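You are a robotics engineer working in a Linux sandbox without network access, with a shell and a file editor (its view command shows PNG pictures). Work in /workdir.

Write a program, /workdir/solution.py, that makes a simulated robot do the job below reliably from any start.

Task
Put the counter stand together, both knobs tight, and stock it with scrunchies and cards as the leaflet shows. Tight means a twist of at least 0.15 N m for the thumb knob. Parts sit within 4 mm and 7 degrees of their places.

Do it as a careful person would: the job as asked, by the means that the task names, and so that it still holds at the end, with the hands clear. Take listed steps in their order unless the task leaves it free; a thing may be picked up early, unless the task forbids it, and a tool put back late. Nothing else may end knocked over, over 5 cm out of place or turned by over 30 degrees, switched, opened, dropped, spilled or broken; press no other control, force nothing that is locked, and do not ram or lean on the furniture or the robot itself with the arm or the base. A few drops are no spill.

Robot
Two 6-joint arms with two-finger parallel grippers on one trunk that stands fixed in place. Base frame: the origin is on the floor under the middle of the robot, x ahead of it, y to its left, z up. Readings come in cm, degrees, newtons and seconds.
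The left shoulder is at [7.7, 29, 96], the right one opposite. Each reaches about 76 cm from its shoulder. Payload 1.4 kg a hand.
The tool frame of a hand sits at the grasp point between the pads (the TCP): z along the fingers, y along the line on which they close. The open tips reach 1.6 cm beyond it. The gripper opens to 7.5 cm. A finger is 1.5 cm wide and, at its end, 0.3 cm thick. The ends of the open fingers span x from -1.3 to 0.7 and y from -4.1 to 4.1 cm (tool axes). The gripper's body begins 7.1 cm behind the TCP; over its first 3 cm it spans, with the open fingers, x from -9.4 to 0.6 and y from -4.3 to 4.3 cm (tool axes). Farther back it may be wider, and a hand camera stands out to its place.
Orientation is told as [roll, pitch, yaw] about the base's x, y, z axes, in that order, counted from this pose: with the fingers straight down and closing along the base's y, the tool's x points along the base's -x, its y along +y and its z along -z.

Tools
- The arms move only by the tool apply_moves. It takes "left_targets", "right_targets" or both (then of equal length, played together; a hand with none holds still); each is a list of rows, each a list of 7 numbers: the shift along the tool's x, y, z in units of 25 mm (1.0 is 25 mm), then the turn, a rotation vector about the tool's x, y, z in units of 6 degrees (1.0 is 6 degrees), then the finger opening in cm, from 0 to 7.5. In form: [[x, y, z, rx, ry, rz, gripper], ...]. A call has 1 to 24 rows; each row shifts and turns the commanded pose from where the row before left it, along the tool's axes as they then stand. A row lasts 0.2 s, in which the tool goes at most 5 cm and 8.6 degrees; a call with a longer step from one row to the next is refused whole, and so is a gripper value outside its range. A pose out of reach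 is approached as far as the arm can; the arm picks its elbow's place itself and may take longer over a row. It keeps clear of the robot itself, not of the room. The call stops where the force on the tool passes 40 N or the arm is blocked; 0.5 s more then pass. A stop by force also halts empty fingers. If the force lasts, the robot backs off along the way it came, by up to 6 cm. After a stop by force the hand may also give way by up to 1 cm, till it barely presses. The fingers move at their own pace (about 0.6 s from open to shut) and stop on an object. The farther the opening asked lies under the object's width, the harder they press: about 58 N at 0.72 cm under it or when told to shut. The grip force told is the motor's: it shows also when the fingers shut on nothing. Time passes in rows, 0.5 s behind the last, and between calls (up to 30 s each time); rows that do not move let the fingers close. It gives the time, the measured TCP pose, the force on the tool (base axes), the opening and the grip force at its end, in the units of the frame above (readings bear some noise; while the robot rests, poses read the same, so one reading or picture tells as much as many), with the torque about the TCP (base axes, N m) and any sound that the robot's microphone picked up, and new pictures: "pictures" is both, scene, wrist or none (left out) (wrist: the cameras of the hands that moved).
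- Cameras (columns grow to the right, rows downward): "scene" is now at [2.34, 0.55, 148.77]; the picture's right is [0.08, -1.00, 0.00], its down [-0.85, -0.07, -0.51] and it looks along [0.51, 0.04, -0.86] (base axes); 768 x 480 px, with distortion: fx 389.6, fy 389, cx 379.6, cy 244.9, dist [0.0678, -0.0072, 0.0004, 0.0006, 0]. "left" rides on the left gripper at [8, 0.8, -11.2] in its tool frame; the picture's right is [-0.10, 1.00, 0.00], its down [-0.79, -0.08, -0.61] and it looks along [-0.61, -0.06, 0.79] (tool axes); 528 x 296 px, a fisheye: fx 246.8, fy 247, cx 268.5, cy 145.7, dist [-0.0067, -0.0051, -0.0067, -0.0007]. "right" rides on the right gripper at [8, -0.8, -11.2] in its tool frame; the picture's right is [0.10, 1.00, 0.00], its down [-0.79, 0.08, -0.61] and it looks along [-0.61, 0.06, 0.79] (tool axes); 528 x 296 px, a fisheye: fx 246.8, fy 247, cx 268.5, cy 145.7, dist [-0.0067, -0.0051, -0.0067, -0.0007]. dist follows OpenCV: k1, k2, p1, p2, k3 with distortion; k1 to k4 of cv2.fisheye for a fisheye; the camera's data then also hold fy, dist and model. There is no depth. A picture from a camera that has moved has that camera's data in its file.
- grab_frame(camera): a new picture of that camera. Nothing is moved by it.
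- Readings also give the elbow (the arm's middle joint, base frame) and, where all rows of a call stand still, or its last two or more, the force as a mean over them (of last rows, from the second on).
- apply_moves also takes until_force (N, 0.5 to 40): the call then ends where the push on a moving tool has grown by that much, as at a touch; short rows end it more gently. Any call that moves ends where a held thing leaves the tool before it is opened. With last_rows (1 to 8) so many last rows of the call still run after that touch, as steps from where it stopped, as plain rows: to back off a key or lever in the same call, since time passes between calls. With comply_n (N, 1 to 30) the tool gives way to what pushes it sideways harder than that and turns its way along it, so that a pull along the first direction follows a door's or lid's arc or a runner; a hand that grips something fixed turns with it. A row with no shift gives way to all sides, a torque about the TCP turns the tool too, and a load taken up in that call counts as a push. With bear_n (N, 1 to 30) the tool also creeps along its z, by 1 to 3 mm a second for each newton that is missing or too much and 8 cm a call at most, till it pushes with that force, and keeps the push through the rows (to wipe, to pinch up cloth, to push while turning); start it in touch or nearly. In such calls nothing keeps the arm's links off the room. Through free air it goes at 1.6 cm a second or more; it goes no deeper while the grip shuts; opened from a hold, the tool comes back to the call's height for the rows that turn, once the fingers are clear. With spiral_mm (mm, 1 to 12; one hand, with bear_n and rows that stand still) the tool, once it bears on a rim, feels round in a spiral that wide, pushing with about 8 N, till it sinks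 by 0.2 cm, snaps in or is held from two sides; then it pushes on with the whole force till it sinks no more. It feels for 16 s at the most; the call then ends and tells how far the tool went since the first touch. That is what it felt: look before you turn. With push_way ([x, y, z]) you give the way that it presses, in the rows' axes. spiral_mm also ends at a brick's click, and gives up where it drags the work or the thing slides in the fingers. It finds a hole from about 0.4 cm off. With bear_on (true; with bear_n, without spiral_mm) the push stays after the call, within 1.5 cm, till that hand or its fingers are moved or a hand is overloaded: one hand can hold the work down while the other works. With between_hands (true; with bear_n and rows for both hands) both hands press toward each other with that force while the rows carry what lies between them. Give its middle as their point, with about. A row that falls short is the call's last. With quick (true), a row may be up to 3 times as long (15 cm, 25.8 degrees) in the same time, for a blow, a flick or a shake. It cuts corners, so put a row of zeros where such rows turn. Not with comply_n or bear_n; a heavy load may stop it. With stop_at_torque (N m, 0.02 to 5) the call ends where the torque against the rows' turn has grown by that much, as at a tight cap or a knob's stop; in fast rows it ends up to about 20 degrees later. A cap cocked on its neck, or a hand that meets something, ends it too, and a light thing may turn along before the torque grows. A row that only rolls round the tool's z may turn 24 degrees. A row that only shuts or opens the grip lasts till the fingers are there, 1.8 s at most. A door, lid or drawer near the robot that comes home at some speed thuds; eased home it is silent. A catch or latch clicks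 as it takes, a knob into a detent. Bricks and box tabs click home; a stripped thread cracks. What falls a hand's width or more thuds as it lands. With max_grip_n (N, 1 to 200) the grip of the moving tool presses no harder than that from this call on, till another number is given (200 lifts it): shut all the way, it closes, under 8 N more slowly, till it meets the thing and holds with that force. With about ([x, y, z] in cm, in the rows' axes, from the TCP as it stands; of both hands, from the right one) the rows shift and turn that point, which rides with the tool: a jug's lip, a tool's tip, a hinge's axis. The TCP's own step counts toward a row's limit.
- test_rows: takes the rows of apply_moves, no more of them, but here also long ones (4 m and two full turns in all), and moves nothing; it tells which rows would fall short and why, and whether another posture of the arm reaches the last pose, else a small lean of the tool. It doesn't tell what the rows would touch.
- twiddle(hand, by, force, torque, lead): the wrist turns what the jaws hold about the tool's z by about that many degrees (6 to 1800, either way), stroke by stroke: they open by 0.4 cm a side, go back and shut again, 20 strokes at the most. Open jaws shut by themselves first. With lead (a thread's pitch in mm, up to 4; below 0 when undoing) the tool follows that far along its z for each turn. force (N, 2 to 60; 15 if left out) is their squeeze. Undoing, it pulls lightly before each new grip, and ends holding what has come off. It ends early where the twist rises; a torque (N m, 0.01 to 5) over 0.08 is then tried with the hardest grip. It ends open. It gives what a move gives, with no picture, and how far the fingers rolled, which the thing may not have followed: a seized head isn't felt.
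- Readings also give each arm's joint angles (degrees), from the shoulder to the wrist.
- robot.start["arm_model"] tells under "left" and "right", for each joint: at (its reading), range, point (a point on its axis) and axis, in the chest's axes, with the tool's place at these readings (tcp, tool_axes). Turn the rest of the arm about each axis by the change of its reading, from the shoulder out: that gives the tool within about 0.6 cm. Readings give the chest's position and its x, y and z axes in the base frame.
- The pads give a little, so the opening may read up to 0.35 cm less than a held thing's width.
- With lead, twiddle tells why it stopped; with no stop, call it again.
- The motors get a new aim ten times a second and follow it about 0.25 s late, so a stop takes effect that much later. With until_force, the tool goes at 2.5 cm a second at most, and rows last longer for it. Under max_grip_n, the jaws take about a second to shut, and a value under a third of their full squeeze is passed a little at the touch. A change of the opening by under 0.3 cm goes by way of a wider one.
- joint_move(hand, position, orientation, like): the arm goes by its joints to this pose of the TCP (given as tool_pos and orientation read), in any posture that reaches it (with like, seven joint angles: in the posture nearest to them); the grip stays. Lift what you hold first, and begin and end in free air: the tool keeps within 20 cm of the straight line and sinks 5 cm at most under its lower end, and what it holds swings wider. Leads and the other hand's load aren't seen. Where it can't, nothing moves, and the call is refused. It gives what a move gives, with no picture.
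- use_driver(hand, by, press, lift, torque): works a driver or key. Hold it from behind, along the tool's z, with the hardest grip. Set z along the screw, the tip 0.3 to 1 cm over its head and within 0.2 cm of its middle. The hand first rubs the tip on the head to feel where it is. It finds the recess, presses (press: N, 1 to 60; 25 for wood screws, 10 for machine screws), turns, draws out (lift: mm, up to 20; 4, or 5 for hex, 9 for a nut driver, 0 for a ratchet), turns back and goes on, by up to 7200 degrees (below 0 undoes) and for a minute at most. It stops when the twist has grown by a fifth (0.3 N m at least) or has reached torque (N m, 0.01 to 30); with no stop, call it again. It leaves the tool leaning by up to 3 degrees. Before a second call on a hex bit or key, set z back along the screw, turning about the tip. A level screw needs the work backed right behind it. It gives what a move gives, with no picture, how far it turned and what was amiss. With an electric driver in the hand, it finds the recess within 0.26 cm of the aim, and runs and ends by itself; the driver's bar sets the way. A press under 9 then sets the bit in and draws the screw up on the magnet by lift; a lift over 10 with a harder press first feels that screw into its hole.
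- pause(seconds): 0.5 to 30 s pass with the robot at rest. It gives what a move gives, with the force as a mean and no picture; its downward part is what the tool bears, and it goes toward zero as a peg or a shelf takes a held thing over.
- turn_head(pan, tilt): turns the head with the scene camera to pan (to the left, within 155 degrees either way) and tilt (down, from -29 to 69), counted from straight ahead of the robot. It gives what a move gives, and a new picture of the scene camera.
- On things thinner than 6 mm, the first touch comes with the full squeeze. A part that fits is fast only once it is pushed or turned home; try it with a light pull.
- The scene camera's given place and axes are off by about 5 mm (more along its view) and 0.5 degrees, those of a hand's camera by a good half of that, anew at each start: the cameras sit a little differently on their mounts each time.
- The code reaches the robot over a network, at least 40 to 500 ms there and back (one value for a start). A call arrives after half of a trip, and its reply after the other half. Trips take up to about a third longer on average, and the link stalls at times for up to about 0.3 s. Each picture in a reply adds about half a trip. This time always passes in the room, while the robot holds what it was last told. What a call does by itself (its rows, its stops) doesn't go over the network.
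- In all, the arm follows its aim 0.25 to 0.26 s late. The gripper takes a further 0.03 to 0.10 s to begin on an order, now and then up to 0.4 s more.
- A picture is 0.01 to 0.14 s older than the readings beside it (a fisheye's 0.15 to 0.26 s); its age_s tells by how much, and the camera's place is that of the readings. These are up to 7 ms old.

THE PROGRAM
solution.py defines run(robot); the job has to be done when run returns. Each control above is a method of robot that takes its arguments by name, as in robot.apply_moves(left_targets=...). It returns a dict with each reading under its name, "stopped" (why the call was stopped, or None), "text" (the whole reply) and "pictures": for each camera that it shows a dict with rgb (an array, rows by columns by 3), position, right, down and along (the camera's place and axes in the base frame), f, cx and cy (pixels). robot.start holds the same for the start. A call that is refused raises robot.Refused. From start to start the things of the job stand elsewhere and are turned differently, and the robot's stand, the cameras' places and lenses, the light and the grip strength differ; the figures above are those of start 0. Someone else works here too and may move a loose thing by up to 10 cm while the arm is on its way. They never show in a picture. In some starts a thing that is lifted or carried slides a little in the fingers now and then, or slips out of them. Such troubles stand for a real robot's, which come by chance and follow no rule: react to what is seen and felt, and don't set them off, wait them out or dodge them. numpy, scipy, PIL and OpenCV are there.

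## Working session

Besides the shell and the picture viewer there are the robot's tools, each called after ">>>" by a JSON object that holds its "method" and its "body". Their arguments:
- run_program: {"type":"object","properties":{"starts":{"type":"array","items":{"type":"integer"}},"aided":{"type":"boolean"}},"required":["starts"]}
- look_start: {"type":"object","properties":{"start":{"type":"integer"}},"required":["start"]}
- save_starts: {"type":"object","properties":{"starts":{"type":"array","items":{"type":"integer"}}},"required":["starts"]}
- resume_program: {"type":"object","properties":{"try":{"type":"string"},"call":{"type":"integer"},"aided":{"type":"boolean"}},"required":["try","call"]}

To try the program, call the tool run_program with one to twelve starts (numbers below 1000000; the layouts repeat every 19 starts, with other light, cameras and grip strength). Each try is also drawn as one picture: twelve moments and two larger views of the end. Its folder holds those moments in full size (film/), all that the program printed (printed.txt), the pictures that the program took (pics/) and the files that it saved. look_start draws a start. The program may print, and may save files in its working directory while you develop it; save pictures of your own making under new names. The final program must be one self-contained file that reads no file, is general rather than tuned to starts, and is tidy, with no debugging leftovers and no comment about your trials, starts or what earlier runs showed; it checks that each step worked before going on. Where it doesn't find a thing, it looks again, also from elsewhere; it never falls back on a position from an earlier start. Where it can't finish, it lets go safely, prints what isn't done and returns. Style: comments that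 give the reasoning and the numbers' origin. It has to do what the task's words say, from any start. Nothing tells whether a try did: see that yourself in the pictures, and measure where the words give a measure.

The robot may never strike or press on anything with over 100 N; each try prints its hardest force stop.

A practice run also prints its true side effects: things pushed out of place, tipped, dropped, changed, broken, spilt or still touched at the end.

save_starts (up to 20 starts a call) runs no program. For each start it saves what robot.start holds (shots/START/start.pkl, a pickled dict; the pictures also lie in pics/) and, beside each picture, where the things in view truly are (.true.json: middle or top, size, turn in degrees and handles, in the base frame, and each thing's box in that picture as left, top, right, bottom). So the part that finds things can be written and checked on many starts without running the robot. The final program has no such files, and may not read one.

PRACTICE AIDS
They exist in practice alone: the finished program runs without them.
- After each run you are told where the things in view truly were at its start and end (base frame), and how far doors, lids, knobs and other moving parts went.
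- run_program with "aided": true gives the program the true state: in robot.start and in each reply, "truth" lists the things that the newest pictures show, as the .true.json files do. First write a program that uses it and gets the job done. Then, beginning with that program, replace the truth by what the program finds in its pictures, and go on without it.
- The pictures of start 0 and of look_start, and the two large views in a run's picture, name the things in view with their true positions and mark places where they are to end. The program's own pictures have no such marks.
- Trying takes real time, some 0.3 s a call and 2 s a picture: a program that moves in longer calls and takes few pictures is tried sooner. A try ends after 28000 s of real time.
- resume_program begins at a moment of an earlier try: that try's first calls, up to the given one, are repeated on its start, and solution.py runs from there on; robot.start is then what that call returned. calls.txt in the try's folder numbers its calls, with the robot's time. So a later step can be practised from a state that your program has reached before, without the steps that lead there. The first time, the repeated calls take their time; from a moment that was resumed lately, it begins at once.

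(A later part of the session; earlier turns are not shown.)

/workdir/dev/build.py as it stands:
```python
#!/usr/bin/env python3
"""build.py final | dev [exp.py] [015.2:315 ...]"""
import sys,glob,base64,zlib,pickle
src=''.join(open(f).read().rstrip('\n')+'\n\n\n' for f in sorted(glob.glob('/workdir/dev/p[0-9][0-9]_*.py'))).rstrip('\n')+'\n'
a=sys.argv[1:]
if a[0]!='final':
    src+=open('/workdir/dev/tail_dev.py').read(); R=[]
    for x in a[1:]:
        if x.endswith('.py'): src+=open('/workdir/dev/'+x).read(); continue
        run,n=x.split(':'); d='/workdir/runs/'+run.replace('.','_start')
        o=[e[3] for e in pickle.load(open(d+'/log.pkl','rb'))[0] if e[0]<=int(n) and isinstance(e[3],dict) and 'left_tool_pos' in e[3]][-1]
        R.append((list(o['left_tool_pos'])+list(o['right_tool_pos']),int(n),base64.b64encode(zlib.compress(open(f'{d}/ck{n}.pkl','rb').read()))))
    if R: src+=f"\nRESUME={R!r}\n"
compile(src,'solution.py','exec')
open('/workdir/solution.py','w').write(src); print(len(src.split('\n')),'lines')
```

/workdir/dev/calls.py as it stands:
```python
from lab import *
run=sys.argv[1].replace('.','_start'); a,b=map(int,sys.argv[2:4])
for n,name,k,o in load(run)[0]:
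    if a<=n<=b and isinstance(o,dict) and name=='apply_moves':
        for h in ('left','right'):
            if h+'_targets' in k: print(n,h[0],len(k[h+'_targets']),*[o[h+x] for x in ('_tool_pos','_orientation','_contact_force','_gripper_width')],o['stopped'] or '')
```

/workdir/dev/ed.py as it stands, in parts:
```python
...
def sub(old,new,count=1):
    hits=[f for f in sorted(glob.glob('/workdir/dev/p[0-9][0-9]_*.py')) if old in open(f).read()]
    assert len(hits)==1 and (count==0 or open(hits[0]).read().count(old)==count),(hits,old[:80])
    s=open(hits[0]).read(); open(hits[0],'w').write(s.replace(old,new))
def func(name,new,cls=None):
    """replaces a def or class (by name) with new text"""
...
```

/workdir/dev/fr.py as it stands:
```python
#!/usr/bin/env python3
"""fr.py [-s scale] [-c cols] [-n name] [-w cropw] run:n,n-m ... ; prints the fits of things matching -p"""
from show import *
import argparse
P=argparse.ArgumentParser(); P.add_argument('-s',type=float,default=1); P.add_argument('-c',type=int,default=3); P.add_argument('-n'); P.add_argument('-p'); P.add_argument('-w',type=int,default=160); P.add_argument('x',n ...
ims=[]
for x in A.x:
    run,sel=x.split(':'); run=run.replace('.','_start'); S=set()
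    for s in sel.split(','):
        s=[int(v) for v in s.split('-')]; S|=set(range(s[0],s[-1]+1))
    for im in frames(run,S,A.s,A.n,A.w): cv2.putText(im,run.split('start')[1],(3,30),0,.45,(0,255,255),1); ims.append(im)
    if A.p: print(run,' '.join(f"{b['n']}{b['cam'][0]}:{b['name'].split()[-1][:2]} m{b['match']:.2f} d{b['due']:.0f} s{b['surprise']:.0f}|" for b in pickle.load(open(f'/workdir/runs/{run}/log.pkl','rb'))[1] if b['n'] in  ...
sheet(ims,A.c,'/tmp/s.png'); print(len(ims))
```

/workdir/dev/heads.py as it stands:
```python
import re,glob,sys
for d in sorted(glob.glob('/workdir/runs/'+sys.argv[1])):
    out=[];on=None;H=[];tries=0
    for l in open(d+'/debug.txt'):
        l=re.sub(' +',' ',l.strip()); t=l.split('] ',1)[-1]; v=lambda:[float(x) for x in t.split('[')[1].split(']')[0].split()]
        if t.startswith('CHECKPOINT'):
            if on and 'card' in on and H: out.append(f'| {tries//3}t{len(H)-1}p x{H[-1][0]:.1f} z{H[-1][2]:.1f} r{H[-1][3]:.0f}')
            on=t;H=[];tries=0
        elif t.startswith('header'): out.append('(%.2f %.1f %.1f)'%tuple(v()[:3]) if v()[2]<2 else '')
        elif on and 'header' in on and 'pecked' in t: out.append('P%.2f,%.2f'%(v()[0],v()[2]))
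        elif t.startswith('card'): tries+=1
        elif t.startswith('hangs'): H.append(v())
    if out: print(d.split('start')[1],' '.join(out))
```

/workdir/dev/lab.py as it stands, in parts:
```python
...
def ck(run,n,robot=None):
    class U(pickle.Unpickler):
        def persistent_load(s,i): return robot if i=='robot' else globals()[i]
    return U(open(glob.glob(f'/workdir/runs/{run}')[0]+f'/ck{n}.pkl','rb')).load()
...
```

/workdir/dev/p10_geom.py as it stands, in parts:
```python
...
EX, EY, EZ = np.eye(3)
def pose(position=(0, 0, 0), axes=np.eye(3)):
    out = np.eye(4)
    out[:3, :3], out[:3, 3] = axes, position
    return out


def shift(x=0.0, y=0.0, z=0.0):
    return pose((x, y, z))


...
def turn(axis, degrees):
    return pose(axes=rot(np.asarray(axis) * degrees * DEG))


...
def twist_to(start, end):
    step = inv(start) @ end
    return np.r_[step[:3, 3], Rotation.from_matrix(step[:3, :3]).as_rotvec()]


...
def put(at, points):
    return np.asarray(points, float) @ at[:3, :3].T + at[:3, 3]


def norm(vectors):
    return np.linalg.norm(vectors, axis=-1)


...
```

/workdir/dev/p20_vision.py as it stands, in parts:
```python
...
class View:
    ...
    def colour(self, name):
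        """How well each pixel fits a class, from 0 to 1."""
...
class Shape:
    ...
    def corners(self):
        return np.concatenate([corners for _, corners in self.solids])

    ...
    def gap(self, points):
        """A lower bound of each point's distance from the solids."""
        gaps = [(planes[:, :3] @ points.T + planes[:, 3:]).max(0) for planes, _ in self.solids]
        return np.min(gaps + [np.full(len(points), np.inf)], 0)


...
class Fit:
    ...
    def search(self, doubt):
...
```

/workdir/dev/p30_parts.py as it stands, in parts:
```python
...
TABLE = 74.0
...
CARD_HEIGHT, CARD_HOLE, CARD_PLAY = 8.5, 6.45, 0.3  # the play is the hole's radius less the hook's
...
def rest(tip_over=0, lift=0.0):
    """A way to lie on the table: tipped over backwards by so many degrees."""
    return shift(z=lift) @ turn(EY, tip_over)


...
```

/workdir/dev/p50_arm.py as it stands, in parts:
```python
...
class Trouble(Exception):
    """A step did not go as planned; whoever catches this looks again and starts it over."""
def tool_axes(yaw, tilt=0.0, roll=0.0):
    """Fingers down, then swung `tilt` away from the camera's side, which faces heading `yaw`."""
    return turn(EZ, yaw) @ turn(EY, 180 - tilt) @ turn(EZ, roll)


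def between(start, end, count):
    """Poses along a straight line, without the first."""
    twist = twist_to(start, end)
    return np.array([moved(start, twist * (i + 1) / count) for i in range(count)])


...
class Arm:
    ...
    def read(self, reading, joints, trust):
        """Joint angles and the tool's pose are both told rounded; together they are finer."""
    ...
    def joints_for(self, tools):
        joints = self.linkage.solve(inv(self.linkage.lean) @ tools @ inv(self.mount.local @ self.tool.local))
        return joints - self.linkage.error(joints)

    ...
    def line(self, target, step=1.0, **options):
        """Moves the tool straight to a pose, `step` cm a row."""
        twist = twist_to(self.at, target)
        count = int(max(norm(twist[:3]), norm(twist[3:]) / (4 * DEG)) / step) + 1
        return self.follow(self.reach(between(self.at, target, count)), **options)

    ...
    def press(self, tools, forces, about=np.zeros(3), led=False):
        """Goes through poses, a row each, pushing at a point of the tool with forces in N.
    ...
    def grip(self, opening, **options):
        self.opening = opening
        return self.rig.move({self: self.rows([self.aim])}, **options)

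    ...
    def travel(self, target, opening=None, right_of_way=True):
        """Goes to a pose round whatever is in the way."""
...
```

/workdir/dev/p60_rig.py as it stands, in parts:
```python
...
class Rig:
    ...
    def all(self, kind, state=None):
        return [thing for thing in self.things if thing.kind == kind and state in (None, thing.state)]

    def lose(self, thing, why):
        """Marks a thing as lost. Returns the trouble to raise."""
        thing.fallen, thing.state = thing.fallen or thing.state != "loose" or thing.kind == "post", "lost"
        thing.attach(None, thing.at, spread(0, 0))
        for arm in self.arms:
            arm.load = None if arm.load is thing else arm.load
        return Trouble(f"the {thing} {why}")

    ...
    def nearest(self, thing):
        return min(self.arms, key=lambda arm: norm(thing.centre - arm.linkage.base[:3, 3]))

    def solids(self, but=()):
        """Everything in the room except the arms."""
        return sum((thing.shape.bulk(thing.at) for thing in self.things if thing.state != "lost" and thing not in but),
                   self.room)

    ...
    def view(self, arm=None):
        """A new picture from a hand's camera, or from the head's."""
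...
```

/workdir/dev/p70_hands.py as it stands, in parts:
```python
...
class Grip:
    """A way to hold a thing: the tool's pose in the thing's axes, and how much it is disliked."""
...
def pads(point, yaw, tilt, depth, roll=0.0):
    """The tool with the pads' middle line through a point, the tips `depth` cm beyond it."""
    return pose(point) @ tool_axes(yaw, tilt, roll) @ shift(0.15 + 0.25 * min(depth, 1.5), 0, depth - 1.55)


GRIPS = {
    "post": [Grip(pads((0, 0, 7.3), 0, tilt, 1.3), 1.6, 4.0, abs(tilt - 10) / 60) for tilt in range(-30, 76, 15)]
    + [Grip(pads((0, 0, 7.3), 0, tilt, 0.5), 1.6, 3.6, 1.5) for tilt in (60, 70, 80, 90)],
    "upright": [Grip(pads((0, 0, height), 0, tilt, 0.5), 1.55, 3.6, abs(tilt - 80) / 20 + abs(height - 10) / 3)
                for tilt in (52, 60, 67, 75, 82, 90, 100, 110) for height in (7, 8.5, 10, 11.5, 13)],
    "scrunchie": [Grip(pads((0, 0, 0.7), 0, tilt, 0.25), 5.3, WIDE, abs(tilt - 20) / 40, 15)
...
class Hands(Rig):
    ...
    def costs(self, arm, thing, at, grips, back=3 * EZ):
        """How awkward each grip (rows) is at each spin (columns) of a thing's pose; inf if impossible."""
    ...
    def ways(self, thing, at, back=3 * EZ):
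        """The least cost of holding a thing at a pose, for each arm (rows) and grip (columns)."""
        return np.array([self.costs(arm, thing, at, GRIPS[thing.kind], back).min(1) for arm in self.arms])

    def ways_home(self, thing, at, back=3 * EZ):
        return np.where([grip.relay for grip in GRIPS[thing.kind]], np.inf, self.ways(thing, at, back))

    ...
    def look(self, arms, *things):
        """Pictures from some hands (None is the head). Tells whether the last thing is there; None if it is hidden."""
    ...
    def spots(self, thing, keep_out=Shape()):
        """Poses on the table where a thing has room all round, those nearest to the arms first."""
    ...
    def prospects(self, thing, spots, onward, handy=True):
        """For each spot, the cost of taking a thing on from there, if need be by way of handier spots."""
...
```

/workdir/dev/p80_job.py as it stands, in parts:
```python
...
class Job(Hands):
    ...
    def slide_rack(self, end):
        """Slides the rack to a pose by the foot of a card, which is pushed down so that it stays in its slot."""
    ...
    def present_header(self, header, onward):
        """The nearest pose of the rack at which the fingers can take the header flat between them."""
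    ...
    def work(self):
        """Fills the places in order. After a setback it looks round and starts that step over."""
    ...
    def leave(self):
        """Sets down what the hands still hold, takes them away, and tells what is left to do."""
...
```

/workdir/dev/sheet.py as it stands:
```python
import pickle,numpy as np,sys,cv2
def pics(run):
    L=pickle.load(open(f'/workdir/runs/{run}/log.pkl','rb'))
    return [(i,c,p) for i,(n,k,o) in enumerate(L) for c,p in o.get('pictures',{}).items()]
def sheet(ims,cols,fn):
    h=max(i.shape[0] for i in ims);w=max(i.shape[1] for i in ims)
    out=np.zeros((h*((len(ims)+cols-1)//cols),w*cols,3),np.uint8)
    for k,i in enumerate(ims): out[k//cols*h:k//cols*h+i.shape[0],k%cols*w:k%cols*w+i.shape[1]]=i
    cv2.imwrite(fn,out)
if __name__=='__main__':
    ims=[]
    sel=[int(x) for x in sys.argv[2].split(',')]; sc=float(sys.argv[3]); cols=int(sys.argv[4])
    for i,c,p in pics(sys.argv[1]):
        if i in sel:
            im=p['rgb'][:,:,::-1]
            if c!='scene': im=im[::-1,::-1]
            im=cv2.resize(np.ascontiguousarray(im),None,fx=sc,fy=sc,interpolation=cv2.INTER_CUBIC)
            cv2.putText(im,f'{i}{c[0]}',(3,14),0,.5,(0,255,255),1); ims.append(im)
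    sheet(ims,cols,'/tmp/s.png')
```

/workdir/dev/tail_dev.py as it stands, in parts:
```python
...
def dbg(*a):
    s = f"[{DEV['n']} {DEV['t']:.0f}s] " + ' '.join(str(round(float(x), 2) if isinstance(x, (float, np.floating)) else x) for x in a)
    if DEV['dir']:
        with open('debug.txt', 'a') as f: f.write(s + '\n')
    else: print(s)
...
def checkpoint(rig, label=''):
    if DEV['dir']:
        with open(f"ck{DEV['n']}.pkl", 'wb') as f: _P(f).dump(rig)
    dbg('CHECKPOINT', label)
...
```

```bash
cd /workdir/runs; for d in 040_start4[04-9] 040_start5*; do echo $d; grep -E "hangs|CHECKPOINT .* card" $d/debug.txt | sed -E 's/\[([0-9]+) [0-9]+s\]/\1/; s/ +/ /g; s/CHECKPOINT//' | cut -c1-125 | paste -sd' ' | sed -E 's/ ([0-9]+ +(orange|green|red|blue) card)/\n\1/g; s/hangs//g' | sed -E 's/\[\(\[[^]]*\], //g; s/\)\]//g'; done | head -60
```

```text
040_start40
835  orange card 869  [-1.17 -0.15 -0.08 -2.44 -1.44 0. ] [83.6, 92.3], -91.0 875  [-0.01 -0.17 -0.04 -3.24 -1.15 -0.02] [83.6, 92.3], -90.0
875  green card 895  [-1.21 -0.07 -0.1 -1.5 -0.46 -2.57] [83.6, 92.2], -91.0 901  [ 0.07 -0.08 -0.03 -1.68 -1.58 -0.15] [83.6, 92.3], -91.0
901  red card 925  [-1.16 -0.1 0.08 -2.5 -1. -0.36] [83.6, 92.3], -91.0 931  [ 0.07 -0.24 0.05 -5.14 -1.11 -0.36] [83.5, 92.4], -91.0
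931  blue card 952  [-1.12 -0.18 -0.02 -4.43 -0.74 -0.13] [83.5, 92.3], -91.0 958  [ 0.02 -0.1 -0.04 -4.54 -0.63 0.53] [83.5, 92.3], -91.0
040_start44
815  orange card 850  [-0.98 -0.04 -0.06 -0.71 -1.18 0.87] [83.7, 92.2], -89.0 856  [ 0.17 -0.01 -0.03 -0.59 -0.5 -0.78] [83.7, 92.2], -90.0
856  green card 878  [-1.04 -0.22 -0.02 -3.72 -0.39 -0.81] [83.6, 92.3], -90.0 884  [ 0.18 -0.21 -0.04 -4.53 -0.68 -0.17] [83.5, 92.3], -90.0
884  red card 908  [-1.11 -0.22 -0.04 -4.27 -0.3 0.84] [83.5, 92.3], -89.0 914  [-0.13 -0.12 0.07 -4.29 0.1 0.2 ] [83.5, 92.3], -89.0
914  blue card 934  [-1.11 0. -0.01 -0.35 -0.1 -0.6 ] [83.7, 92.2], -90.0 940  [-0.01 0.01 0.09 -0.91 -0.04 -0.78] [83.7, 92.2], -90.0
040_start45
839  orange card 874  [-1.08 -0.15 -0.06 -2.34 -0.91 1.11] [83.6, 92.3], -83.0 880  [ 0.09 -0.32 -0.03 -5.48 -0.57 0.22] [83.5, 92.4], -84.0
880  green card 901  [-1.09 -0.22 -0.08 -3.78 -0.95 0.85] [83.5, 92.3], -85.0 907  [ 0.09 -0.2 -0.06 -4.69 -1.25 0.1 ] [83.5, 92.3], -85.0
907  red card 929  [-1.19 0.04 -0.12 0.52 -0.73 0.34] [83.7, 92.2], -85.0 935  [-0.01 0.02 -0.05 2.24 -0.54 3.52] [83.6, 92.3], -81.0 940  [ 0.22 0.23 -0.05 4.17 -0.23 -0.1 ] [83.5, 92.3], -85.0
940  blue card 963  [-1.14 -0.1 -0.02 -2.88 -0.59 0.51] [83.6, 92.3], -85.0 969  [ 0.1 -0.13 0.01 -4.4 -0.18 0.24] [83.5, 92.3], -85.0
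040_start46
790  orange card 812  [-1.09 -0.02 -0.04 -0.43 -1.3 1.49] [83.7, 92.2], -85.0 818  [-0.04 -0.07 -0.03 -1.49 -1.1 0.55] [83.6, 92.3], -86.0
818  green card 841  [-1.07 -0.05 -0.06 -0.92 -1.17 -0.74] [83.7, 92.2], -87.0 847  [ 0.15 -0.1 -0.03 -2.35 -1.28 0.01] [83.6, 92.3], -87.0
847  red card 870  [-1.14 -0.06 0. -1.13 -1.79 0.63] [83.6, 92.2], -86.0 876  [ 0.09 -0.02 0.03 -0.69 -1.08 -0.14] [83.7, 92.2], -86.0
876  blue card 897  [-1.08 -0.06 0.04 -1.2 -1.38 -0.46] [83.6, 92.2], -86.0 903  [ 0.09 -0.06 0.01 -1.99 -1.05 0.5 ] [83.6, 92.3], -86.0
040_start47
844  orange card 880  [-1.11 -0.16 -0.06 -2.47 -0.81 -0.35] [83.6, 92.3], -86.0 886  [ 0.11 -0.23 -0.02 -4.61 -0.37 -0.19] [83.5, 92.3], -86.0
886  green card 907  [-1.12 -0.22 -0.07 -4.01 -1.13 0.27] [83.5, 92.3], -86.0 913  [ 0.08 -0.22 -0.04 -5.04 -1.11 0.45] [83.5, 92.4], -85.0
913  red card 938  [-1.17 -0.23 -0.12 -3.45 -1.18 -0.08] [83.6, 92.3], -86.0 944  [ 0.17 -0.26 -0.03 -5.02 -1.02 0.19] [83.5, 92.4], -86.0
944  blue card 966  [-1.31 0.01 -0.02 -0.46 1.57 -3.69] [83.7, 92.2], -85.0 972  [ 0.03 0. -0.04 -1. -1.03 0.56] [83.7, 92.2], -86.0
040_start48
819  orange card 842  [-1.17 -0.14 -0.07 -2.12 -1.12 0.85] [83.6, 92.3], -87.0 848  [ 0.01 -0.08 -0. -2.2 -0.92 0.23] [83.6, 92.3], -87.0
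848  green card 869  [-1.2 0.02 -0.07 -0.23 -0.84 -0.37] [83.7, 92.2], -88.0 875  [ 0.13 -0.08 -0.02 -2.01 -1.11 -0.62] [83.6, 92.3], -88.0
875  red card 898  [-1.16 -0.23 -0.01 -4.21 -0.63 -0.55] [83.5, 92.3], -87.0 904  [-0.23 -0.21 0.01 -4.49 -0.25 0.88] [83.5, 92.3], -87.0
904  blue card 924  [-1.09 -0.01 0.07 -0.45 -0.26 -0.37] [83.7, 92.2], -88.0 930  [ 0.07 -0.09 0.05 -1.66 -0.06 -0.61] [83.6, 92.2], -87.0
040_start49
803  orange card 838  [-1.08 -0.14 -0.05 -1.91 -1.72 0.02] [83.6, 92.3], -89.0 844  [ 0.03 -0.13 -0.03 -2.5 -1.46 -0.23] [83.6, 92.3], -89.0
844  green card 865  [-1.07 -0.02 -0.03 -0.11 -1.46 0.36] [83.7, 92.2], -89.0 871  [-0.07 0.06 -0.05 1.33 -0.86 -0.78] [83.6, 92.2], -90.0
871  red card 895  [-0.99 -0.13 0.03 -1.86 -0.92 0.26] [83.6, 92.3], -90.0 901  [-0.01 -0.15 0.01 -2.79 -0.71 -0.16] [83.6, 92.3], -89.0
901  blue card 921  [-1.12 0.02 0.02 0.3 -0.44 -0. ] [83.7, 92.2], -90.0 927  [ 0.18 0.13 -0. 1.6 -0.25 -0.42] [83.6, 92.2], -90.0
040_start50
805  orange card 845  [-1.21 0.01 -0.06 -0.15 -0.01 -0.09] [83.7, 92.2], -90.0 851  [0.29 0.02 0.05 0.09 0.11 0.18] [83.7, 92.2], -90.0
851  green card 874  [-0.99 0.2 -0.01 3.1 -0.33 0.04] [83.6, 92.3], -90.0 880  [ 0.32 0.11 0.13 3.39 -0.21 -0.01] [83.5, 92.3], -90.0
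880  red card 906  [-1.12 -0.21 0.09 -4.5 0.51 0.67] [83.5, 92.3], -90.0 912  [ 0.12 -0.16 0.13 -4.47 0.18 0.49] [83.5, 92.4], -90.0
912  blue card 933  [-1.16 0.08 0.05 1.38 0.4 -0.13] [83.6, 92.2], -90.0 939  [-0.04 0.12 0.08 1.81 0.39 -0.05] [83.6, 92.3], -90.0
040_start51
795  orange card 819  [-1.15 0.01 -0.09 0.32 -0.84 0.27] [83.7, 92.2], -89.0 825  [-0.02 0.01 -0.01 -0.28 -0.8 -1.03] [83.7, 92.2], -90.0
825  green card 847  [-1.13 0.04 -0.08 1.02 -0.89 0.04] [83.6, 92.2], -89.0 853  [ 0.31 0.16 -0.04 2.11 -0.91 -0.31] [83.6, 92.3], -89.0
853  red card 878  [-1.27 0.22 -0.11 2.94 -0.87 0.5 ] [83.6, 92.3], -89.0 884  [-0.2 0.2 -0.03 4.46 -0.39 -0.14] [83.5, 92.3], -90.0
884  blue card 905  [-1.15 0.17 0.14 4.05 0.51 0.37] [83.5, 92.3], -89.0 911  [-0.03 0.32 0.14 5.85 -0.41 -0.49] [83.4, 92.4], -90.0
040_start52
796  orange card 831  [-1.02 0.01 -0.07 -0.3 -0.82 0.03] [83.7, 92.2], -94.0 837  [ 0.08 -0.03 0.06 -1.1 -0.19 -1.7 ] [83.6, 92.2], -94.0
837  green card 859  [-1.17 0. -0.07 0.24 -0.3 0.61] [83.7, 92.2], -94.0 865  [-0.02 -0.02 0.13 -0.83 0.48 -0.7 ] [83.7, 92.2], -94.0
865  red card 889  [-1.21 -0.06 0.02 -1.47 1.11 0.19] [83.6, 92.2], -94.0 895  [ 0.18 -0.03 0.12 -1.58 0.9 -0.65] [83.6, 92.3], -94.0
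895  blue card 916  [-1.11 0.18 0.09 2.9 1.13 0.53] [83.6, 92.3], -93.0 922  [ 0.05 0.14 0.09 3.44 0.95 -0.83] [83.5, 92.3], -94.0
040_start53
860  orange card 907  [-1.2 -0. -0.08 -0.09 -0.42 -0.18] [83.7, 92.2], -89.0 913  [ 0.31 0.38 0.02 5.98 -0.53 0.18] [83.5, 92.4], -90.0
913  green card 934  [-1.19 0.04 -0.03 -0.02 -0.13 -0.15] [83.7, 92.2], -89.0 940  [ 0.01 0.05 -0.01 -0.02 -0.41 -0.62] [83.7, 92.2], -89.0
940  red card 962  [-1.16 0. 0. -0.71 0.19 0.34] [83.7, 92.2], -89.0 968  [ 0.05 -0.12 0.06 -2.84 0.38 -1.04] [83.6, 92.3], -90.0
968  blue card 990  [-1.13 0.02 0.1 0.55 0.83 -0.96] [83.7, 92.2], -90.0 996  [-0.05 0.09 0.14 1.94 0.52 -0.9 ] [83.6, 92.3], -89.0
```

```bash
cd /workdir/runs; for d in 0[23456]*; do [ -f $d/debug.txt ] && grep -HE "slipped out" $d/debug.txt | head -3; done | cut -c1-120; echo; for d in 0[123456]*; do [ -f $d/debug.txt ] && grep -lE "CHECKPOINT end" $d/debug.txt; done | wc -l; cd ../dev; python3 heads.py '03[68]*' | tail -30 | cut -c1-200
```

```text
038_start37/debug.txt:[150 242s] TROUBLE the white rail slipped out
040_start43/debug.txt:[807 1368s] TROUBLE the orange card slipped out
040_start44/debug.txt:[88 181s] TROUBLE the white upright slipped out

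56
21   (-0.04 0.0 -0.0) (-0.03 0.0 -0.1) | 1t1p x0.3 z-0.1 r-4 | 1t1p x0.3 z-0.1 r3 | 1t1p x0.2 z-0.0 r0 | 1t1p x0.2 z0.0 r0
22   (-0.26 0.5 1.0)   (0.33 0.2 1.1)   (-0.03 -0.0 0.2) (-0.05 -0.0 -0.1) | 1t1p x0.4 z-0.1 r0 | 1t1p x0.4 z-0.1 r-3 | 1t1p x0.1 z-0.1 r-1 | 1t1p x0.0 z-0.1 r-0
23   (-0.02 -0.0 0.0) (-0.03 -0.0 -0.1) | 1t1p x0.5 z-0.1 r0 | 1t1p x0.2 z-0.1 r4 | 1t1p x0.1 z-0.1 r-1 | 1t1p x0.1 z-0.1 r-3
24   (0.07 0.0 -0.1) (0.01 0.1 -0.1) | 1t1p x0.1 z-0.0 r-5 | 1t1p x0.2 z-0.0 r-2 | 1t1p x0.2 z-0.0 r-5 | 1t1p x0.1 z0.0 r-1
26   (0.02 0.0 -0.0) (0.01 0.0 -0.1) | 1t1p x0.3 z-0.1 r-1
27   (0.04 0.1 -0.1) (-0.03 0.1 -0.1) | 1t1p x0.3 z-0.1 r-1 | 1t1p x0.4 z-0.1 r-4 | 1t1p x0.1 z0.0 r5 | 1t1p x0.1 z-0.0 r0
29   (0.31 0.4 1.1)   (0.19 0.3 1.1)   (0.50 0.1 1.1)   (0.60 0.1 0.4)
30   (-0.00 0.1 -0.1) (0.01 0.1 -0.1) | 1t1p x0.1 z-0.0 r-3 | 1t1p x0.3 z-0.1 r0 | 1t1p x0.3 z0.0 r-1 | 1t1p x0.3 z0.1 r-2
32     (0.68 0.0 -0.1)   (0.61 -0.0 1.0)   (0.63 -0.1 1.0)     (0.64 -0.2 1.0)   (0.64 -0.0 1.0)   (0.63 -0.0 1.0)   (0.80 -0.2 -0.0)   (0.91 -0.1 -0.0)   (0.65 -0.1 1.0)   (0.58 0.1 1.0)   (0.54 -0.0
34   (0.02 0.1 -0.1) (-0.01 0.1 -0.1) | 1t1p x0.1 z-0.0 r-2 | 1t1p x-0.1 z-0.1 r2 | 1t1p x-0.0 z-0.0 r1 | 1t1p x-0.0 z-0.0 r-1
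35   (-0.03 0.1 -0.1) (-0.05 0.1 -0.1) | 1t1p x0.1 z-0.0 r-4 | 1t1p x0.3 z0.0 r-4 | 1t1p x0.2 z0.1 r-6 | 1t1p x0.1 z0.0 r-4
36   (0.02 0.0 -0.1) (-0.01 0.0 -0.1) | 1t1p x0.2 z-0.0 r1 | 1t1p x0.1 z-0.0 r1 | 1t1p x0.1 z0.0 r-5 | 1t1p x0.2 z0.0 r-3
37   (-0.02 -0.2 0.9)   (-0.05 -0.3 0.9)   (-0.07 -0.2 0.9)   (-0.06 0.1 -0.1) (-0.02 0.0 -0.1) | 1t1p x-0.1 z-0.0 r2 | 1t1p x0.1 z-0.0 r-2 | 1t1p x-0.1 z-0.0 r-1 | 1t1p x0.2 z0.1 r-3
38   (-0.04 -0.3 0.9)   (-0.00 0.1 -0.1) (-0.03 0.1 -0.1) | 1t1p x-0.1 z-0.0 r2 | 1t1p x0.0 z-0.0 r-1 | 1t1p x0.0 z-0.0 r2 | 1t1p x0.1 z0.0 r-5
39   (-0.01 0.1 -0.1) (-0.05 0.1 -0.1) | 1t1p x-0.1 z-0.0 r-1 | 1t1p x0.2 z0.0 r-4 | 1t1p x0.0 z0.1 r-5 | 1t1p x-0.0 z0.1 r-1
41   (0.00 -0.0 -0.1) (-0.03 -0.0 -0.1) | 1t1p x0.1 z-0.0 r3 | 1t1p x0.1 z-0.0 r1 | 1t1p x0.1 z0.0 r-1 | 1t1p x-0.1 z-0.0 r-2
42   (0.01 -0.3 0.9)   (-0.01 -0.3 0.9)   (-0.04 -0.5 0.9)   (-0.07 -0.2 0.9)   (-0.09 -0.5 0.9)   (-0.11 -0.8 0.9)     (-0.11 -0.6 0.9)   (-0.11 -0.4 0.8)   (-0.11 -0.3 1.0)   (-0.12 -0.7 0.9)   (-0.
```

```bash
cd /workdir/dev; python3 calls.py 040.43 783 810; ./D 040.43 780 830 220
```

```text
785 r 24 [47.18, -34.58, 81.26] [-2.0, -20.1, -28.7] [-8.8, -0.7, 0.7] 5.94 
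787 r 3 [47.06, -34.69, 80.03] [-2.8, -27.6, -27.8] [4.4, 0.0, -0.1] 5.94 
788 r 7 [47.37, -34.88, 78.98] [-2.8, -27.1, -28.0] [-3.1, 0.9, 1.1] 5.94 
790 r 5 [48.02, -35.17, 77.25] [-2.5, -27.3, -27.9] [-3.2, 1.2, 1.8] 5.94 
791 r 1 [48.2, -35.18, 77.28] [-2.5, -27.8, -27.8] [-6.8, 0.4, 1.5] 4.3 
792 r 15 [52.01, -37.2, 77.16] [-1.7, -28.3, -9.8] [-4.7, 2.4, 2.9] 4.3 
793 r 2 [52.02, -37.08, 77.14] [-1.7, -28.3, -10.0] [-0.7, -0.1, 0.1] 4.3 
794 r 1 [52.01, -37.11, 77.14] [-1.8, -28.3, -9.8] [-0.3, 0.2, 0.7] 6.03 
795 r 5 [50.18, -36.69, 80.69] [-1.8, -28.4, -9.7] [4.1, -0.9, -1.6] 6.03 
797 r 9 [47.7, -27.98, 85.82] [-1.7, -28.7, -10.6] [0.4, -1.6, 1.8] 6.03 
799 r 3 [48.03, -28.06, 85.04] [-1.3, -28.6, -10.8] [-2.4, 0.5, 1.2] 6.03 
800 r 7 [47.79, -27.97, 83.76] [-1.9, -28.1, -10.3] [0.9, -1.7, 1.9] 6.03 
802 r 5 [47.86, -28.17, 81.9] [-1.9, -27.6, -10.7] [-0.8, 0.9, 2.0] 6.03 
803 r 1 [47.81, -28.15, 81.75] [-1.8, -27.6, -10.8] [-0.6, 0.9, 1.5] 4.35 
804 r 4 [47.89, -28.14, 84.85] [-1.8, -27.6, -11.0] [-0.2, -0.5, -3.3] 4.35 
805 l 18 [28.05, 45.59, 102.42] [0.5, -25.5, -20.0] [1.2, -0.2, -4.5] 7.49 
806 r 24 [29.81, 11.22, 95.95] [12.4, -40.5, -3.6] [4.3, 8.4, 2.7] 4.35 
807 r 6 [34.63, 3.92, 91.63] [-2.5, -33.8, -3.3] [2.0, 5.5, 0.1] 2.59 stopped in row 6 (right hand): the held thing left the tool; the commanded pose is now the measured one
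808 r 1 [34.59, 3.96, 91.61] [-2.5, -33.8, -3.3] [-0.2, 0.1, -0.2] 3.77 
810 r 21 [25.97, -45.97, 101.77] [1.7, -21.9, 18.1] [3.2, -1.1, 1.8] 3.77 
[783] header [ 0. 0.01 -0.03 0.56 -0.42 -0.56] [([43.3, 1.2, 94.2], [91.2, 97.2], -95.0)] [([40.6, 1.5, 90.9], [89.6, 92.3], -95.0)]
[783] CHECKPOINT orange card
[792] slid red card [2.28 0.72] 20.14 [ 0.57 -0.27 0.19] [-4.7 2.4 2.9]
[796] rack [ 0.48 -0.45 0. 0.05 0.08 -2.17] [([43.3, 1.2, 94.2], [91.2, 97.2], -95.0), ([52.1, -37.2, 78.8], [74.6, 83.1], -101.0), ([48.0, -28.0, 78.8], [74.6, 83.1], -101.0), ([46.3, -36.1, 78.8], [74.6, 83.1], -101.0)
[807] > apply_moves heard: thud | stopped in row 6 (right hand): the held thing left the tool; the commanded pose is now the measured one
[807] TROUBLE the orange card slipped out
[816] fallen orange card [30.71 17.95 74.34] [0.22 0.97 0.04] [([43.3, 1.2, 94.2], [91.2, 97.2], -95.0), ([52.1, -37.2, 78.8], [74.6, 83.1], -101.0), ([31.1, 17.3, 74.4], [74.0, 74.8], -14.0), ([46.3, -36.1, 78.8], [74.6
[816] CHECKPOINT orange card
[816] TROUBLE no way to move the orange card
[818] CHECKPOINT orange card
[818] TROUBLE no way to move the orange card
[819] CHECKPOINT orange card
[819] TROUBLE no way to move the orange card
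[820] CHECKPOINT orange card
[820] TROUBLE no way to move the orange card
[820] CHECKPOINT end
[820] cpu 61.2
```

```bash
cd /workdir/dev; cat ed.py; ./E <<'E'
sub('''    "card": [Grip(pads((0, 0, 7.3), 0, tilt, 0.8), 4.4, 6.0, abs(tilt - 35) / 10, 20) for tilt in (20, 28, 35, 45, 55)],
''','''    "card": [Grip(pads((0, 0, 7.3), 0, tilt, 0.8), 4.4, 6.0, abs(tilt - 35) / 10, 20) for tilt in (20, 28, 35, 45, 55)]
    + [Grip(pads((0, 0, height), 0, tilt, 0.1, roll), 4.4, 6.0, 12, 20, relay=roll > 0 or height < 7)  # as it lies
       for height in (1.2, 7.3) for tilt in range(45, 136, 15) for roll in (0, 180)],
''')
sub('''        # The pads centre and square the thing;''','''        if thing.kind == "card" and not thing.parent:  # it lies so low that the fingertips have to be on the table
            arm.touch_down(arm.at)
        # The pads centre and square the thing;''')
sub('''                arm.press([tool] * 7, np.outer((0.5, 1, 1.5, 2, 2.5, 2.5, 2.5), -EZ), led=True)
                dbg('touched', thing, (arm.at - tool)[:3, 3], arm.force)
                arm.press([arm.at] * 2, -0.5 * EZ)
''','''                arm.touch_down(tool)
''')
sub('''    def twist(self):''','''    def touch_down(self, tool):
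        """Sinks from a pose onto what lies just under it, with a push of 2.5 N, and eases off there."""
        self.press([tool] * 7, np.outer((0.5, 1, 1.5, 2, 2.5, 2.5, 2.5), -EZ), led=True)
        dbg('touched', (self.at - tool)[:3, 3], self.force)
        self.press([self.at] * 2, -0.5 * EZ)

    def twist(self):''')
sub('''tips = [shift(-0.25, 0, CARD_HOLE)''','''tips = [shift(-0.32, 0, CARD_HOLE)''')
sub('''            out, *_, twisted = twist_to(place.at, card.at)
''','''            out, _, _, askew, _, twisted = twist_to(place.at, card.at)
''')
sub('''            arm.line(place.at @ shift(x=out - 1.5) @ tips, 0.5)
            arm.line(place.at @ shift(x=max(0, out + 0.15)) @ tips, 0.1)
''','''            # It hangs askew if the hook is off the middle of the hole, 3.5 cm above the card's centre
            # of gravity. The fingertips take it along sideways by that much as it slides.
            push = max(-out, 0.15)
            way = np.array([1, np.clip(3.5 * askew / push, -0.4, 0.4), 0])
            arm.line(place.at @ pose(out * EX - 1.5 * way) @ tips, 0.5)
            arm.line(place.at @ pose(out * EX + push * way) @ tips, 0.1)
''')
func('present_header','''    def present_header(self, header, goal):
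        """The nearest pose of the rack at which the fingers can take the header flat between them.

        The arm needs some cm of reach to spare, for it grows unsteady as its elbow straightens.
        """
        arm, rack = self.nearest(self.rack), self.rack
        obstacles = self.solids([thing for thing in self.things if rack in (thing, thing.parent)])
        least = min(obstacles.gap(put(rack.at, rack.skin)).min() - 0.1, 2)
        onward = self.costs(arm, header, goal, GRIPS["header"], 2.5 * EZ)[:, 0] < np.inf
        grips = header.local @ np.array([grip.at for grip in GRIPS["header"]])[onward]
        moves = np.array(list(itertools.product(range(-20, 5), range(-8, 9), range(-60, 21, 4))))
        ends = np.array([shift(x, y) @ rack.at @ turn(EZ, yaw) for x, y, yaw in moves])
        leeway = np.min([arm.leeway(arm.joints_for(shift(z=up) @ ends[:, None] @ grips)) for up in (0, 4)], 0)
        leeway = leeway.max(1, initial=0)
        effort = norm(moves * (1, 1, 0.25)) + 6 * moves.any(1) - 4 * np.minimum(leeway, 8)
        for i in np.argsort(effort):
            if leeway[i] > 3 and (not moves[i].any() or self.table.gap(put(ends[i], rack.skin)).max() < -1 and all(
                    obstacles.gap(put(at, rack.skin)).min() > least for at in between(rack.at, ends[i], 6))):
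                dbg('present', moves[i], leeway[i])
                return ends[i] if moves[i].any() else None
        raise Trouble("the header is out of reach")
''')
sub('''        onward = self.ways(header, place.at, 2.5 * EZ)
        for _ in range(3):
            if header.parent is self.rack and (self.ways(header, header.at, 4 * EZ) + onward).min() == np.inf:
                self.rack_stood = self.rack.at if self.rack_stood is None else self.rack_stood
                self.slide_rack(self.present_header(header, onward))
''','''        for _ in range(3):
            end = self.present_header(header, place.at) if header.parent is self.rack else None
            if end is None:
                break
            self.rack_stood = self.rack.at if self.rack_stood is None else self.rack_stood
            self.slide_rack(end)
''')
E
cat > t_present.py <<'E'
from lab import *
import re, lab
lab.dbg=lambda *a: print(*a,end=' ')
for d in sorted(glob.glob('/workdir/runs/040_*')+glob.glob('/workdir/runs/038_*')):
    run=d.split('/')[-1]; txt=open(d+'/debug.txt').read(); print(run,end=' ')
    for lab_ in ('header','presented'):
        m=re.search(r'\[(\d+) \d+s\] CHECKPOINT '+lab_,txt)
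        if not m: continue
        j=ck(run,int(m.group(1))); p=[p for p in j.places if p.kind=='header'][0]; t=time.time()
        try: j.present_header(j.all('header')[0],p.at)
        except Trouble as e: print(e,end=' ')
        print(f'{time.time()-t:.1f}s |',end=' ')
    print(re.findall(r'slid \w+ card (\[[^]]*\] \S+)',txt)[:1])
E
OMP_NUM_THREADS=1 timeout 500 python3 t_present.py
```

```text
import glob
def sub(old,new,count=1):
    hits=[f for f in sorted(glob.glob('/workdir/dev/p[0-9][0-9]_*.py')) if old in open(f).read()]
    assert len(hits)==1 and (count==0 or open(hits[0]).read().count(old)==count),(hits,old[:80])
    s=open(hits[0]).read(); open(hits[0],'w').write(s.replace(old,new))
def func(name,new,cls=None):
    """replaces a def or class (by name) with new text"""
    import ast
    hits=[]
    for f in sorted(glob.glob('/workdir/dev/p[0-9][0-9]_*.py')):
        t=ast.parse(open(f).read())
        for top in t.body:
            for n in [top]+(top.body if isinstance(top,ast.ClassDef) else []):
                if getattr(n,'name',None)==name and (cls is None or getattr(top,'name',None)==cls): hits.append((f,min([n.lineno]+[d.lineno for d in n.decorator_list]),n.end_lineno))
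    assert len(hits)==1,(name,hits)
    f,a,b=hits[0]; L=open(f).read().split('\n')
    L[a-1:b+(new=='')]=new.strip('\n').split('\n') if new else []; open(f,'w').write('\n'.join(L))
038_start31 present [-14   1 -28] 7.917790197988508 0.7s | present [-3 -1 -4] 8.138091337597253 0.5s | ['[-10.     6.71] -24.0']
038_start32 present [0 0 0] 6.205304654884313 0.5s | present [0 0 0] 6.205304654884313 0.5s | []
038_start33 []
038_start34 present [ -2   2 -20] 8.06199604056716 0.6s | present [-1  1 -4] 8.121194563842637 0.6s | ['[-2.23  0.09] -16.0']
038_start35 present [ -6   4 -40] 8.31867201462194 0.6s | present [-1  1 -4] 8.336722094507097 0.6s | ['[-5.78  2.75] -36.0']
038_start36 present [ -1  -4 -32] 8.15150507814189 0.6s | present [-1 -1 -4] 8.112447931552442 0.6s | ['[-0.87 -4.03] -28.0']
038_start37 present [ -5   2 -16] 7.967732942645385 0.5s | present [-2  1 -4] 8.195067044163538 0.5s | ['[-3.96  1.16] -8.0']
038_start38 present [ -5   2 -40] 8.03334771058193 0.6s | present [-1 -1 -8] 8.270060400845948 0.5s | ['[-5.15  2.74] -32.0']
038_start39 present [ -2   1 -16] 8.21488310163513 0.5s | present [-1  0 -4] 8.433084820328325 0.5s | ['[-1.8  -0.86] -12.0']
038_start40 []
038_start41 present [-6  0 -4] 8.303219500820099 0.6s | present [-2 -1 -4] 7.930899884525008 0.5s | ['[-2.98 -1.05] -8.0']
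038_start42 present [ -9   1 -20] 8.022299858616147 0.5s | present [-2 -1 -8] 8.13057732138045 0.5s | ['[-6.46  2.89] -16.0']
040_start40 present [ -4  -1 -16] 8.020541744047927 0.5s | present [-2 -1 -8] 8.169095713532542 0.5s | ['[-2.97  1.07] -4.0']
040_start43 present [ -2   1 -28] 8.260588574632086 0.5s | present [ 0  0 -8] 8.397029132073298 0.5s | ['[-1.98 -0.27] -24.0']
040_start44 present [ -7  -1 -20] 8.039077956727944 0.5s | present [-2 -1 -4] 8.418114074870061 0.5s | ['[-5.08 -0.46] -20.0']
040_start45 present [ -3   3 -32] 8.031646821090979 0.5s | present [-1  0 -8] 8.664257710124112 0.6s | ['[-5.05  0.72] -24.0']
040_start46 present [0 0 0] 7.939312897090693 0.5s | present [0 0 0] 7.939312897090693 0.5s | []
040_start47 present [ -7  -4 -28] 8.067565531228539 0.6s | present [-1 -1 -8] 8.616209533631894 0.5s | ['[-5.92 -3.15] -24.0']
040_start48 present [0 0 0] 7.704659659382823 0.4s | present [0 0 0] 7.704659659382823 0.5s | []
040_start49 present [ -5   2 -16] 8.15473075330838 0.5s | present [-2  0 -8] 7.97951632663099 0.5s | ['[-4.    0.11] -8.0']
040_start50 present [-15   1 -28] 8.106814623636133 0.7s | present [-3  0 -8] 8.38261971263399 0.5s | ['[-11.36   6.32] -24.0']
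040_start51 present [0 0 0] 6.154945259456366 0.5s | present [0 0 0] 6.154945259456366 0.5s | []
040_start52 present [ -2   1 -32] 7.958112541072994 0.6s | present [-1  0 -8] 7.839810252206576 0.5s | ['[-1.97  1.07] -28.0']
040_start53 present [ -3   2 -16] 8.151819942814727 0.5s | present [ 0  0 -8] 7.987118054493709 0.5s | ['[-3.15 -0.32] -12.0']
```

```bash
cd /workdir/dev; cat > t_lying.py <<'E'
from lab import *
import lab
lab.dbg=print
j=ck('040_start43',816); c=[t for t in j.all('card') if t.colour=='orange'][0]
G=GRIPS['card']; n=len(G)//2
for p in j.places[-4:]:
    w=j.ways_home(c,p.at@shift(x=-1.2),-3.4*p.at[:3,0]); print(p.name,w[:,[i for i in range(n) if not G[i].relay]].round(0))
print(j.ways(c,c.at,4*EZ)[:,:n].round(0))
p=j.places[-4]; on=j.ways_home(c,p.at@shift(x=-1.2),-3.4*p.at[:3,0])
t=time.time(); spots=j.spots(c); pr=j.prospects(c,spots,on); print(len(spots),np.isfinite(pr).sum(),time.time()-t)
there=np.array([j.ways(c,at,4*EZ) for at in spots])
print(j.plinth.at[:2,3],j.table.corners()[:,:2].min(0))
for x,y,z in ((27,0,0),(30,-20,0),(37,0,2.6),(36,5,2.6),(40,-25,0),(52,0,0),(50,-15,0)):
    s=''
    for yaw in range(0,360,30):
        at=shift(x,y,TABLE+z)@turn(EZ,yaw)@shift(-4.25)@rest(90,.4); h=j.ways(c,at,4*EZ)
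        s+='D' if (h+on).min()<np.inf else 'r' if ((h+there).min((1,2))+pr).min()<np.inf else '?' if h.min()<np.inf else '.'
    print(x,y,z,s)
E
OMP_NUM_THREADS=1 timeout 500 python3 t_lying.py; ./fr.py -s 3 -c 4 -n "orange card" -w 130 040.43:811-816
```

```text
orange card [[ 2.  1.  1.  1.  2.  7.  7.  7. inf inf inf inf]
 [ 2.  2.  1.  2.  2.  7.  7.  7.  7. inf inf inf]]
green card [[ 2.  1.  1.  1.  2.  7.  7.  7.  8. inf inf inf]
 [ 2.  1.  1.  2.  2.  7.  7.  7.  7. inf inf inf]]
red card [[ 2.  1.  1.  1.  2.  7.  7.  8. inf inf inf inf]
 [inf  3.  2.  2.  2.  7.  7.  7. inf inf inf inf]]
blue card [[ 2.  2.  1.  2.  2.  7.  7.  8.  7. inf inf inf]
 [ 2.  1.  1.  1.  2.  7.  7.  8.  8. inf inf inf]]
[[inf inf inf inf inf inf inf inf inf inf inf inf inf inf inf inf inf inf inf inf 32. 32. 32. 32.  9.  9. inf  8. inf inf  8. inf inf]
 [inf inf inf inf inf inf inf inf inf inf inf inf inf inf inf inf inf inf inf inf inf inf inf inf inf inf inf inf inf  8. inf  8. inf]]
96 70 1.6137804985046387
[40.47  2.55] [ 18.75 -60.07]
27 0 0 rrrDrrrrrDDr
30 -20 0 ???DD???DDDD
37 0 2.6 .??..D.DD..?
36 5 2.6 ???..DDDD..?
40 -25 0 DD??????DD??
52 0 0 .??D...??D..
50 -15 0 ???D?????D?D
4
```

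View /tmp/s.png

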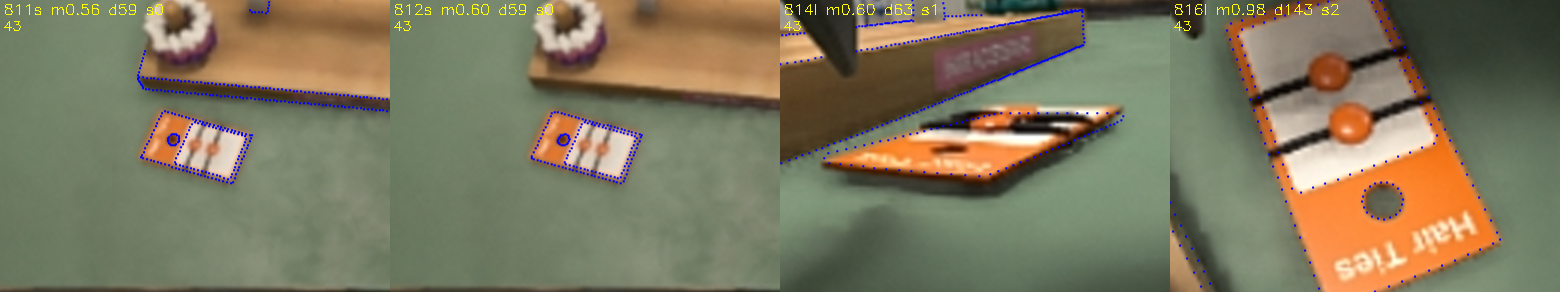

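```bash
cd /workdir/dev; ./E <<'E'
sub('''"card": (card_shape, [rest(90, 0.2)]),''','''"card": (card_shape, [rest(90, 0.4)]),  # its two faces are alike; it lies on its hair ties''')
sub('''    if thing.kind == "plinth":
        return look(''','''    if thing.kind == "card":
        return look(view.colour(thing.colour), [(0, y, z) for y in (-1.2, 1.2) for z in (6, 6.7)]).mean()
    if thing.kind == "plinth":
        return look(''')
E
sed -i 's/^G=GRIPS/c.rests=KINDS["card"][1]; G=GRIPS/' t_lying.py; OMP_NUM_THREADS=1 timeout 500 python3 t_lying.py | tail -9
cat > e14.py <<'E'
def experiment(job):
    """after the fallen card: let go of each of the other cards somewhere on its way"""
    todo={'green':0,'red':1,'blue':2}
    _bring=Job.bring
    def bring(self,place,*a):
        arm,t,seat=_bring(self,place,*a)
        if t.kind=='card' and t.colour in todo:
            k=todo.pop(t.colour)
            if k==1: arm.travel(shift(-2,14*arm.sign,4)@arm.at)
            if k==2: arm.travel(shift(40,-27,95)@tool_axes(-20,20) if arm.sign<0 else shift(40,32,95)@tool_axes(20,20))
            dbg('LET GO',t); arm.grip(5.5); raise self.lose(t,'was let go')
        return arm,t,seat
    Job.bring=bring
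    job.work(); checkpoint(job,'end'); job.leave()
E
./build.py dev e14.py 040.43:816
```

```text
96 96 1.5788767337799072
[40.47  2.55] [ 18.75 -60.07]
27 0 0 rrrDrrrrrDDr
30 -20 0 rrrDDrrrDDDD
37 0 2.6 .rr..D.DD..r
36 5 2.6 rrr..DDDD..r
40 -25 0 DDrrrrrrDDrr
52 0 0 .rrD...rrD..
50 -15 0 rrrDrrrrrDrD
2455 lines
```

>>> {"method": "resume_program", "body": {"try": "040_start43", "call": 816, "aided": true}}

```text
start 43: the program ran to its end; ended at 1635 s after 130 calls; force stops 0; side effects: none; picture: runs/041_start43/film.png
truly, at the start (base frame, cm): stand plinth middle [54.2, 4.9, 75.3], turned -96.0 degrees; stand upright middle [23.2, 12.3, 74.8], turned 87.0 degrees; scrunchie post middle [36.8, 21.1, 78.4], turned -127.0 degrees; stand upright middle [31.8, 16.1, 74.8], turned 88.0 degrees; scrunchie post middle [39.7, 12.5, 78.4], turned -90.0 degrees; hook rail middle [36.4, -8.3, 75.3], turned -78.0 degrees; header card middle [61.6, -34.2, 77.6], turned -99.0 degrees; hang card middle [52.4, -37.0, 78.8], turned -99.0 degrees; hang card middle [47.3, -27.6, 78.8], turned -99.0 degrees; hang card middle [45.9, -35.9, 78.8], turned -99.0 degrees; hang card middle [53.8, -28.7, 78.8], turned -99.0 degrees; stand scrunchie middle [62.7, 32.2, 74.7], turned -117.0 degrees; stand scrunchie middle [32.1, 33.9, 74.7], turned -12.0 degrees; stand scrunchie middle [52.0, 35.0, 74.7], turned 167.0 degrees; stand scrunchie middle [39.7, 52.5, 74.7], turned -103.0 degrees; stand scrunchie middle [57.8, 53.4, 74.7], turned -43.0 degrees
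truly, at the end (base frame, cm): stand plinth middle [40.4, 1.6, 75.3], turned -95.0 degrees; stand upright middle [44.1, 12.8, 83.4], turned -7.0 degrees; scrunchie post middle [40.1, 19.2, 79.2], turned -126.0 degrees; stand upright middle [42.2, -10.1, 83.4], turned -8.0 degrees; scrunchie post middle [37.3, -15.9, 79.2], turned -95.0 degrees; hook rail middle [40.6, 1.5, 90.9], turned -95.0 degrees; header card middle [43.2, 1.2, 94.2], turned -95.0 degrees; hang card middle [52.1, -37.2, 78.8], turned -101.0 degrees; hang card middle [39.3, 4.2, 87.9], turned -94.0 degrees; hang card middle [30.3, -0.3, 74.4], turned -94.0 degrees; hang card middle [54.4, -29.3, 78.8], turned -101.0 degrees; stand scrunchie middle [40.4, 19.1, 77.3], turned -134.0 degrees; stand scrunchie middle [40.3, 19.1, 78.7], turned -75.0 degrees; stand scrunchie middle [37.4, -15.9, 80.1], turned 116.0 degrees; stand scrunchie middle [37.4, -16.1, 77.3], turned 179.0 degrees; stand scrunchie middle [37.6, -16.0, 78.7], turned -107.0 degrees
Not done: green card, red card, blue card.
```

```bash
cd /workdir/dev; ./D 041.43 816 960 130; ./fr.py -s 2 -c 6 -n "green card" -w 130 041.43:870-946
```

```text
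[816] CHECKPOINT orange card
[826] touched [-0.13 -0. -0.15] [0.8 0.6 1. ]
[833] card [-4.63 0.02 0.22 -1.14 1.57 -0.06]
[835] card [-3.77 -0.03 0.46 0.06 0.48 -0.28]
[840] card [-1.42 -0.07 0.33 0.14 0.48 -0.3 ]
[847] hangs [-1.2 0.05 -0.03 0.07 -0.23 -0.65] [([38.1, 4.3, 87.9], [83.7, 92.2], -95.0)]
[853] hangs [-0.05 0.05 -0.01 0.22 -0.16 -0.44] [([39.3, 4.2, 87.9], [83.7, 92.2], -94.0)]
[853] CHECKPOINT green card
[863] LET GO green card
[864] TROUBLE the green card was let go
[884] CHECKPOINT green card
[884] TROUBLE no part found for the green card
[904] CHECKPOINT green card
[904] TROUBLE no part found for the green card
[924] CHECKPOINT green card
[924] TROUBLE no part found for the green card
[944] CHECKPOINT green card
[944] TROUBLE no part found for the green card
[944] CHECKPOINT end
[946] cpu 31.91
26
```

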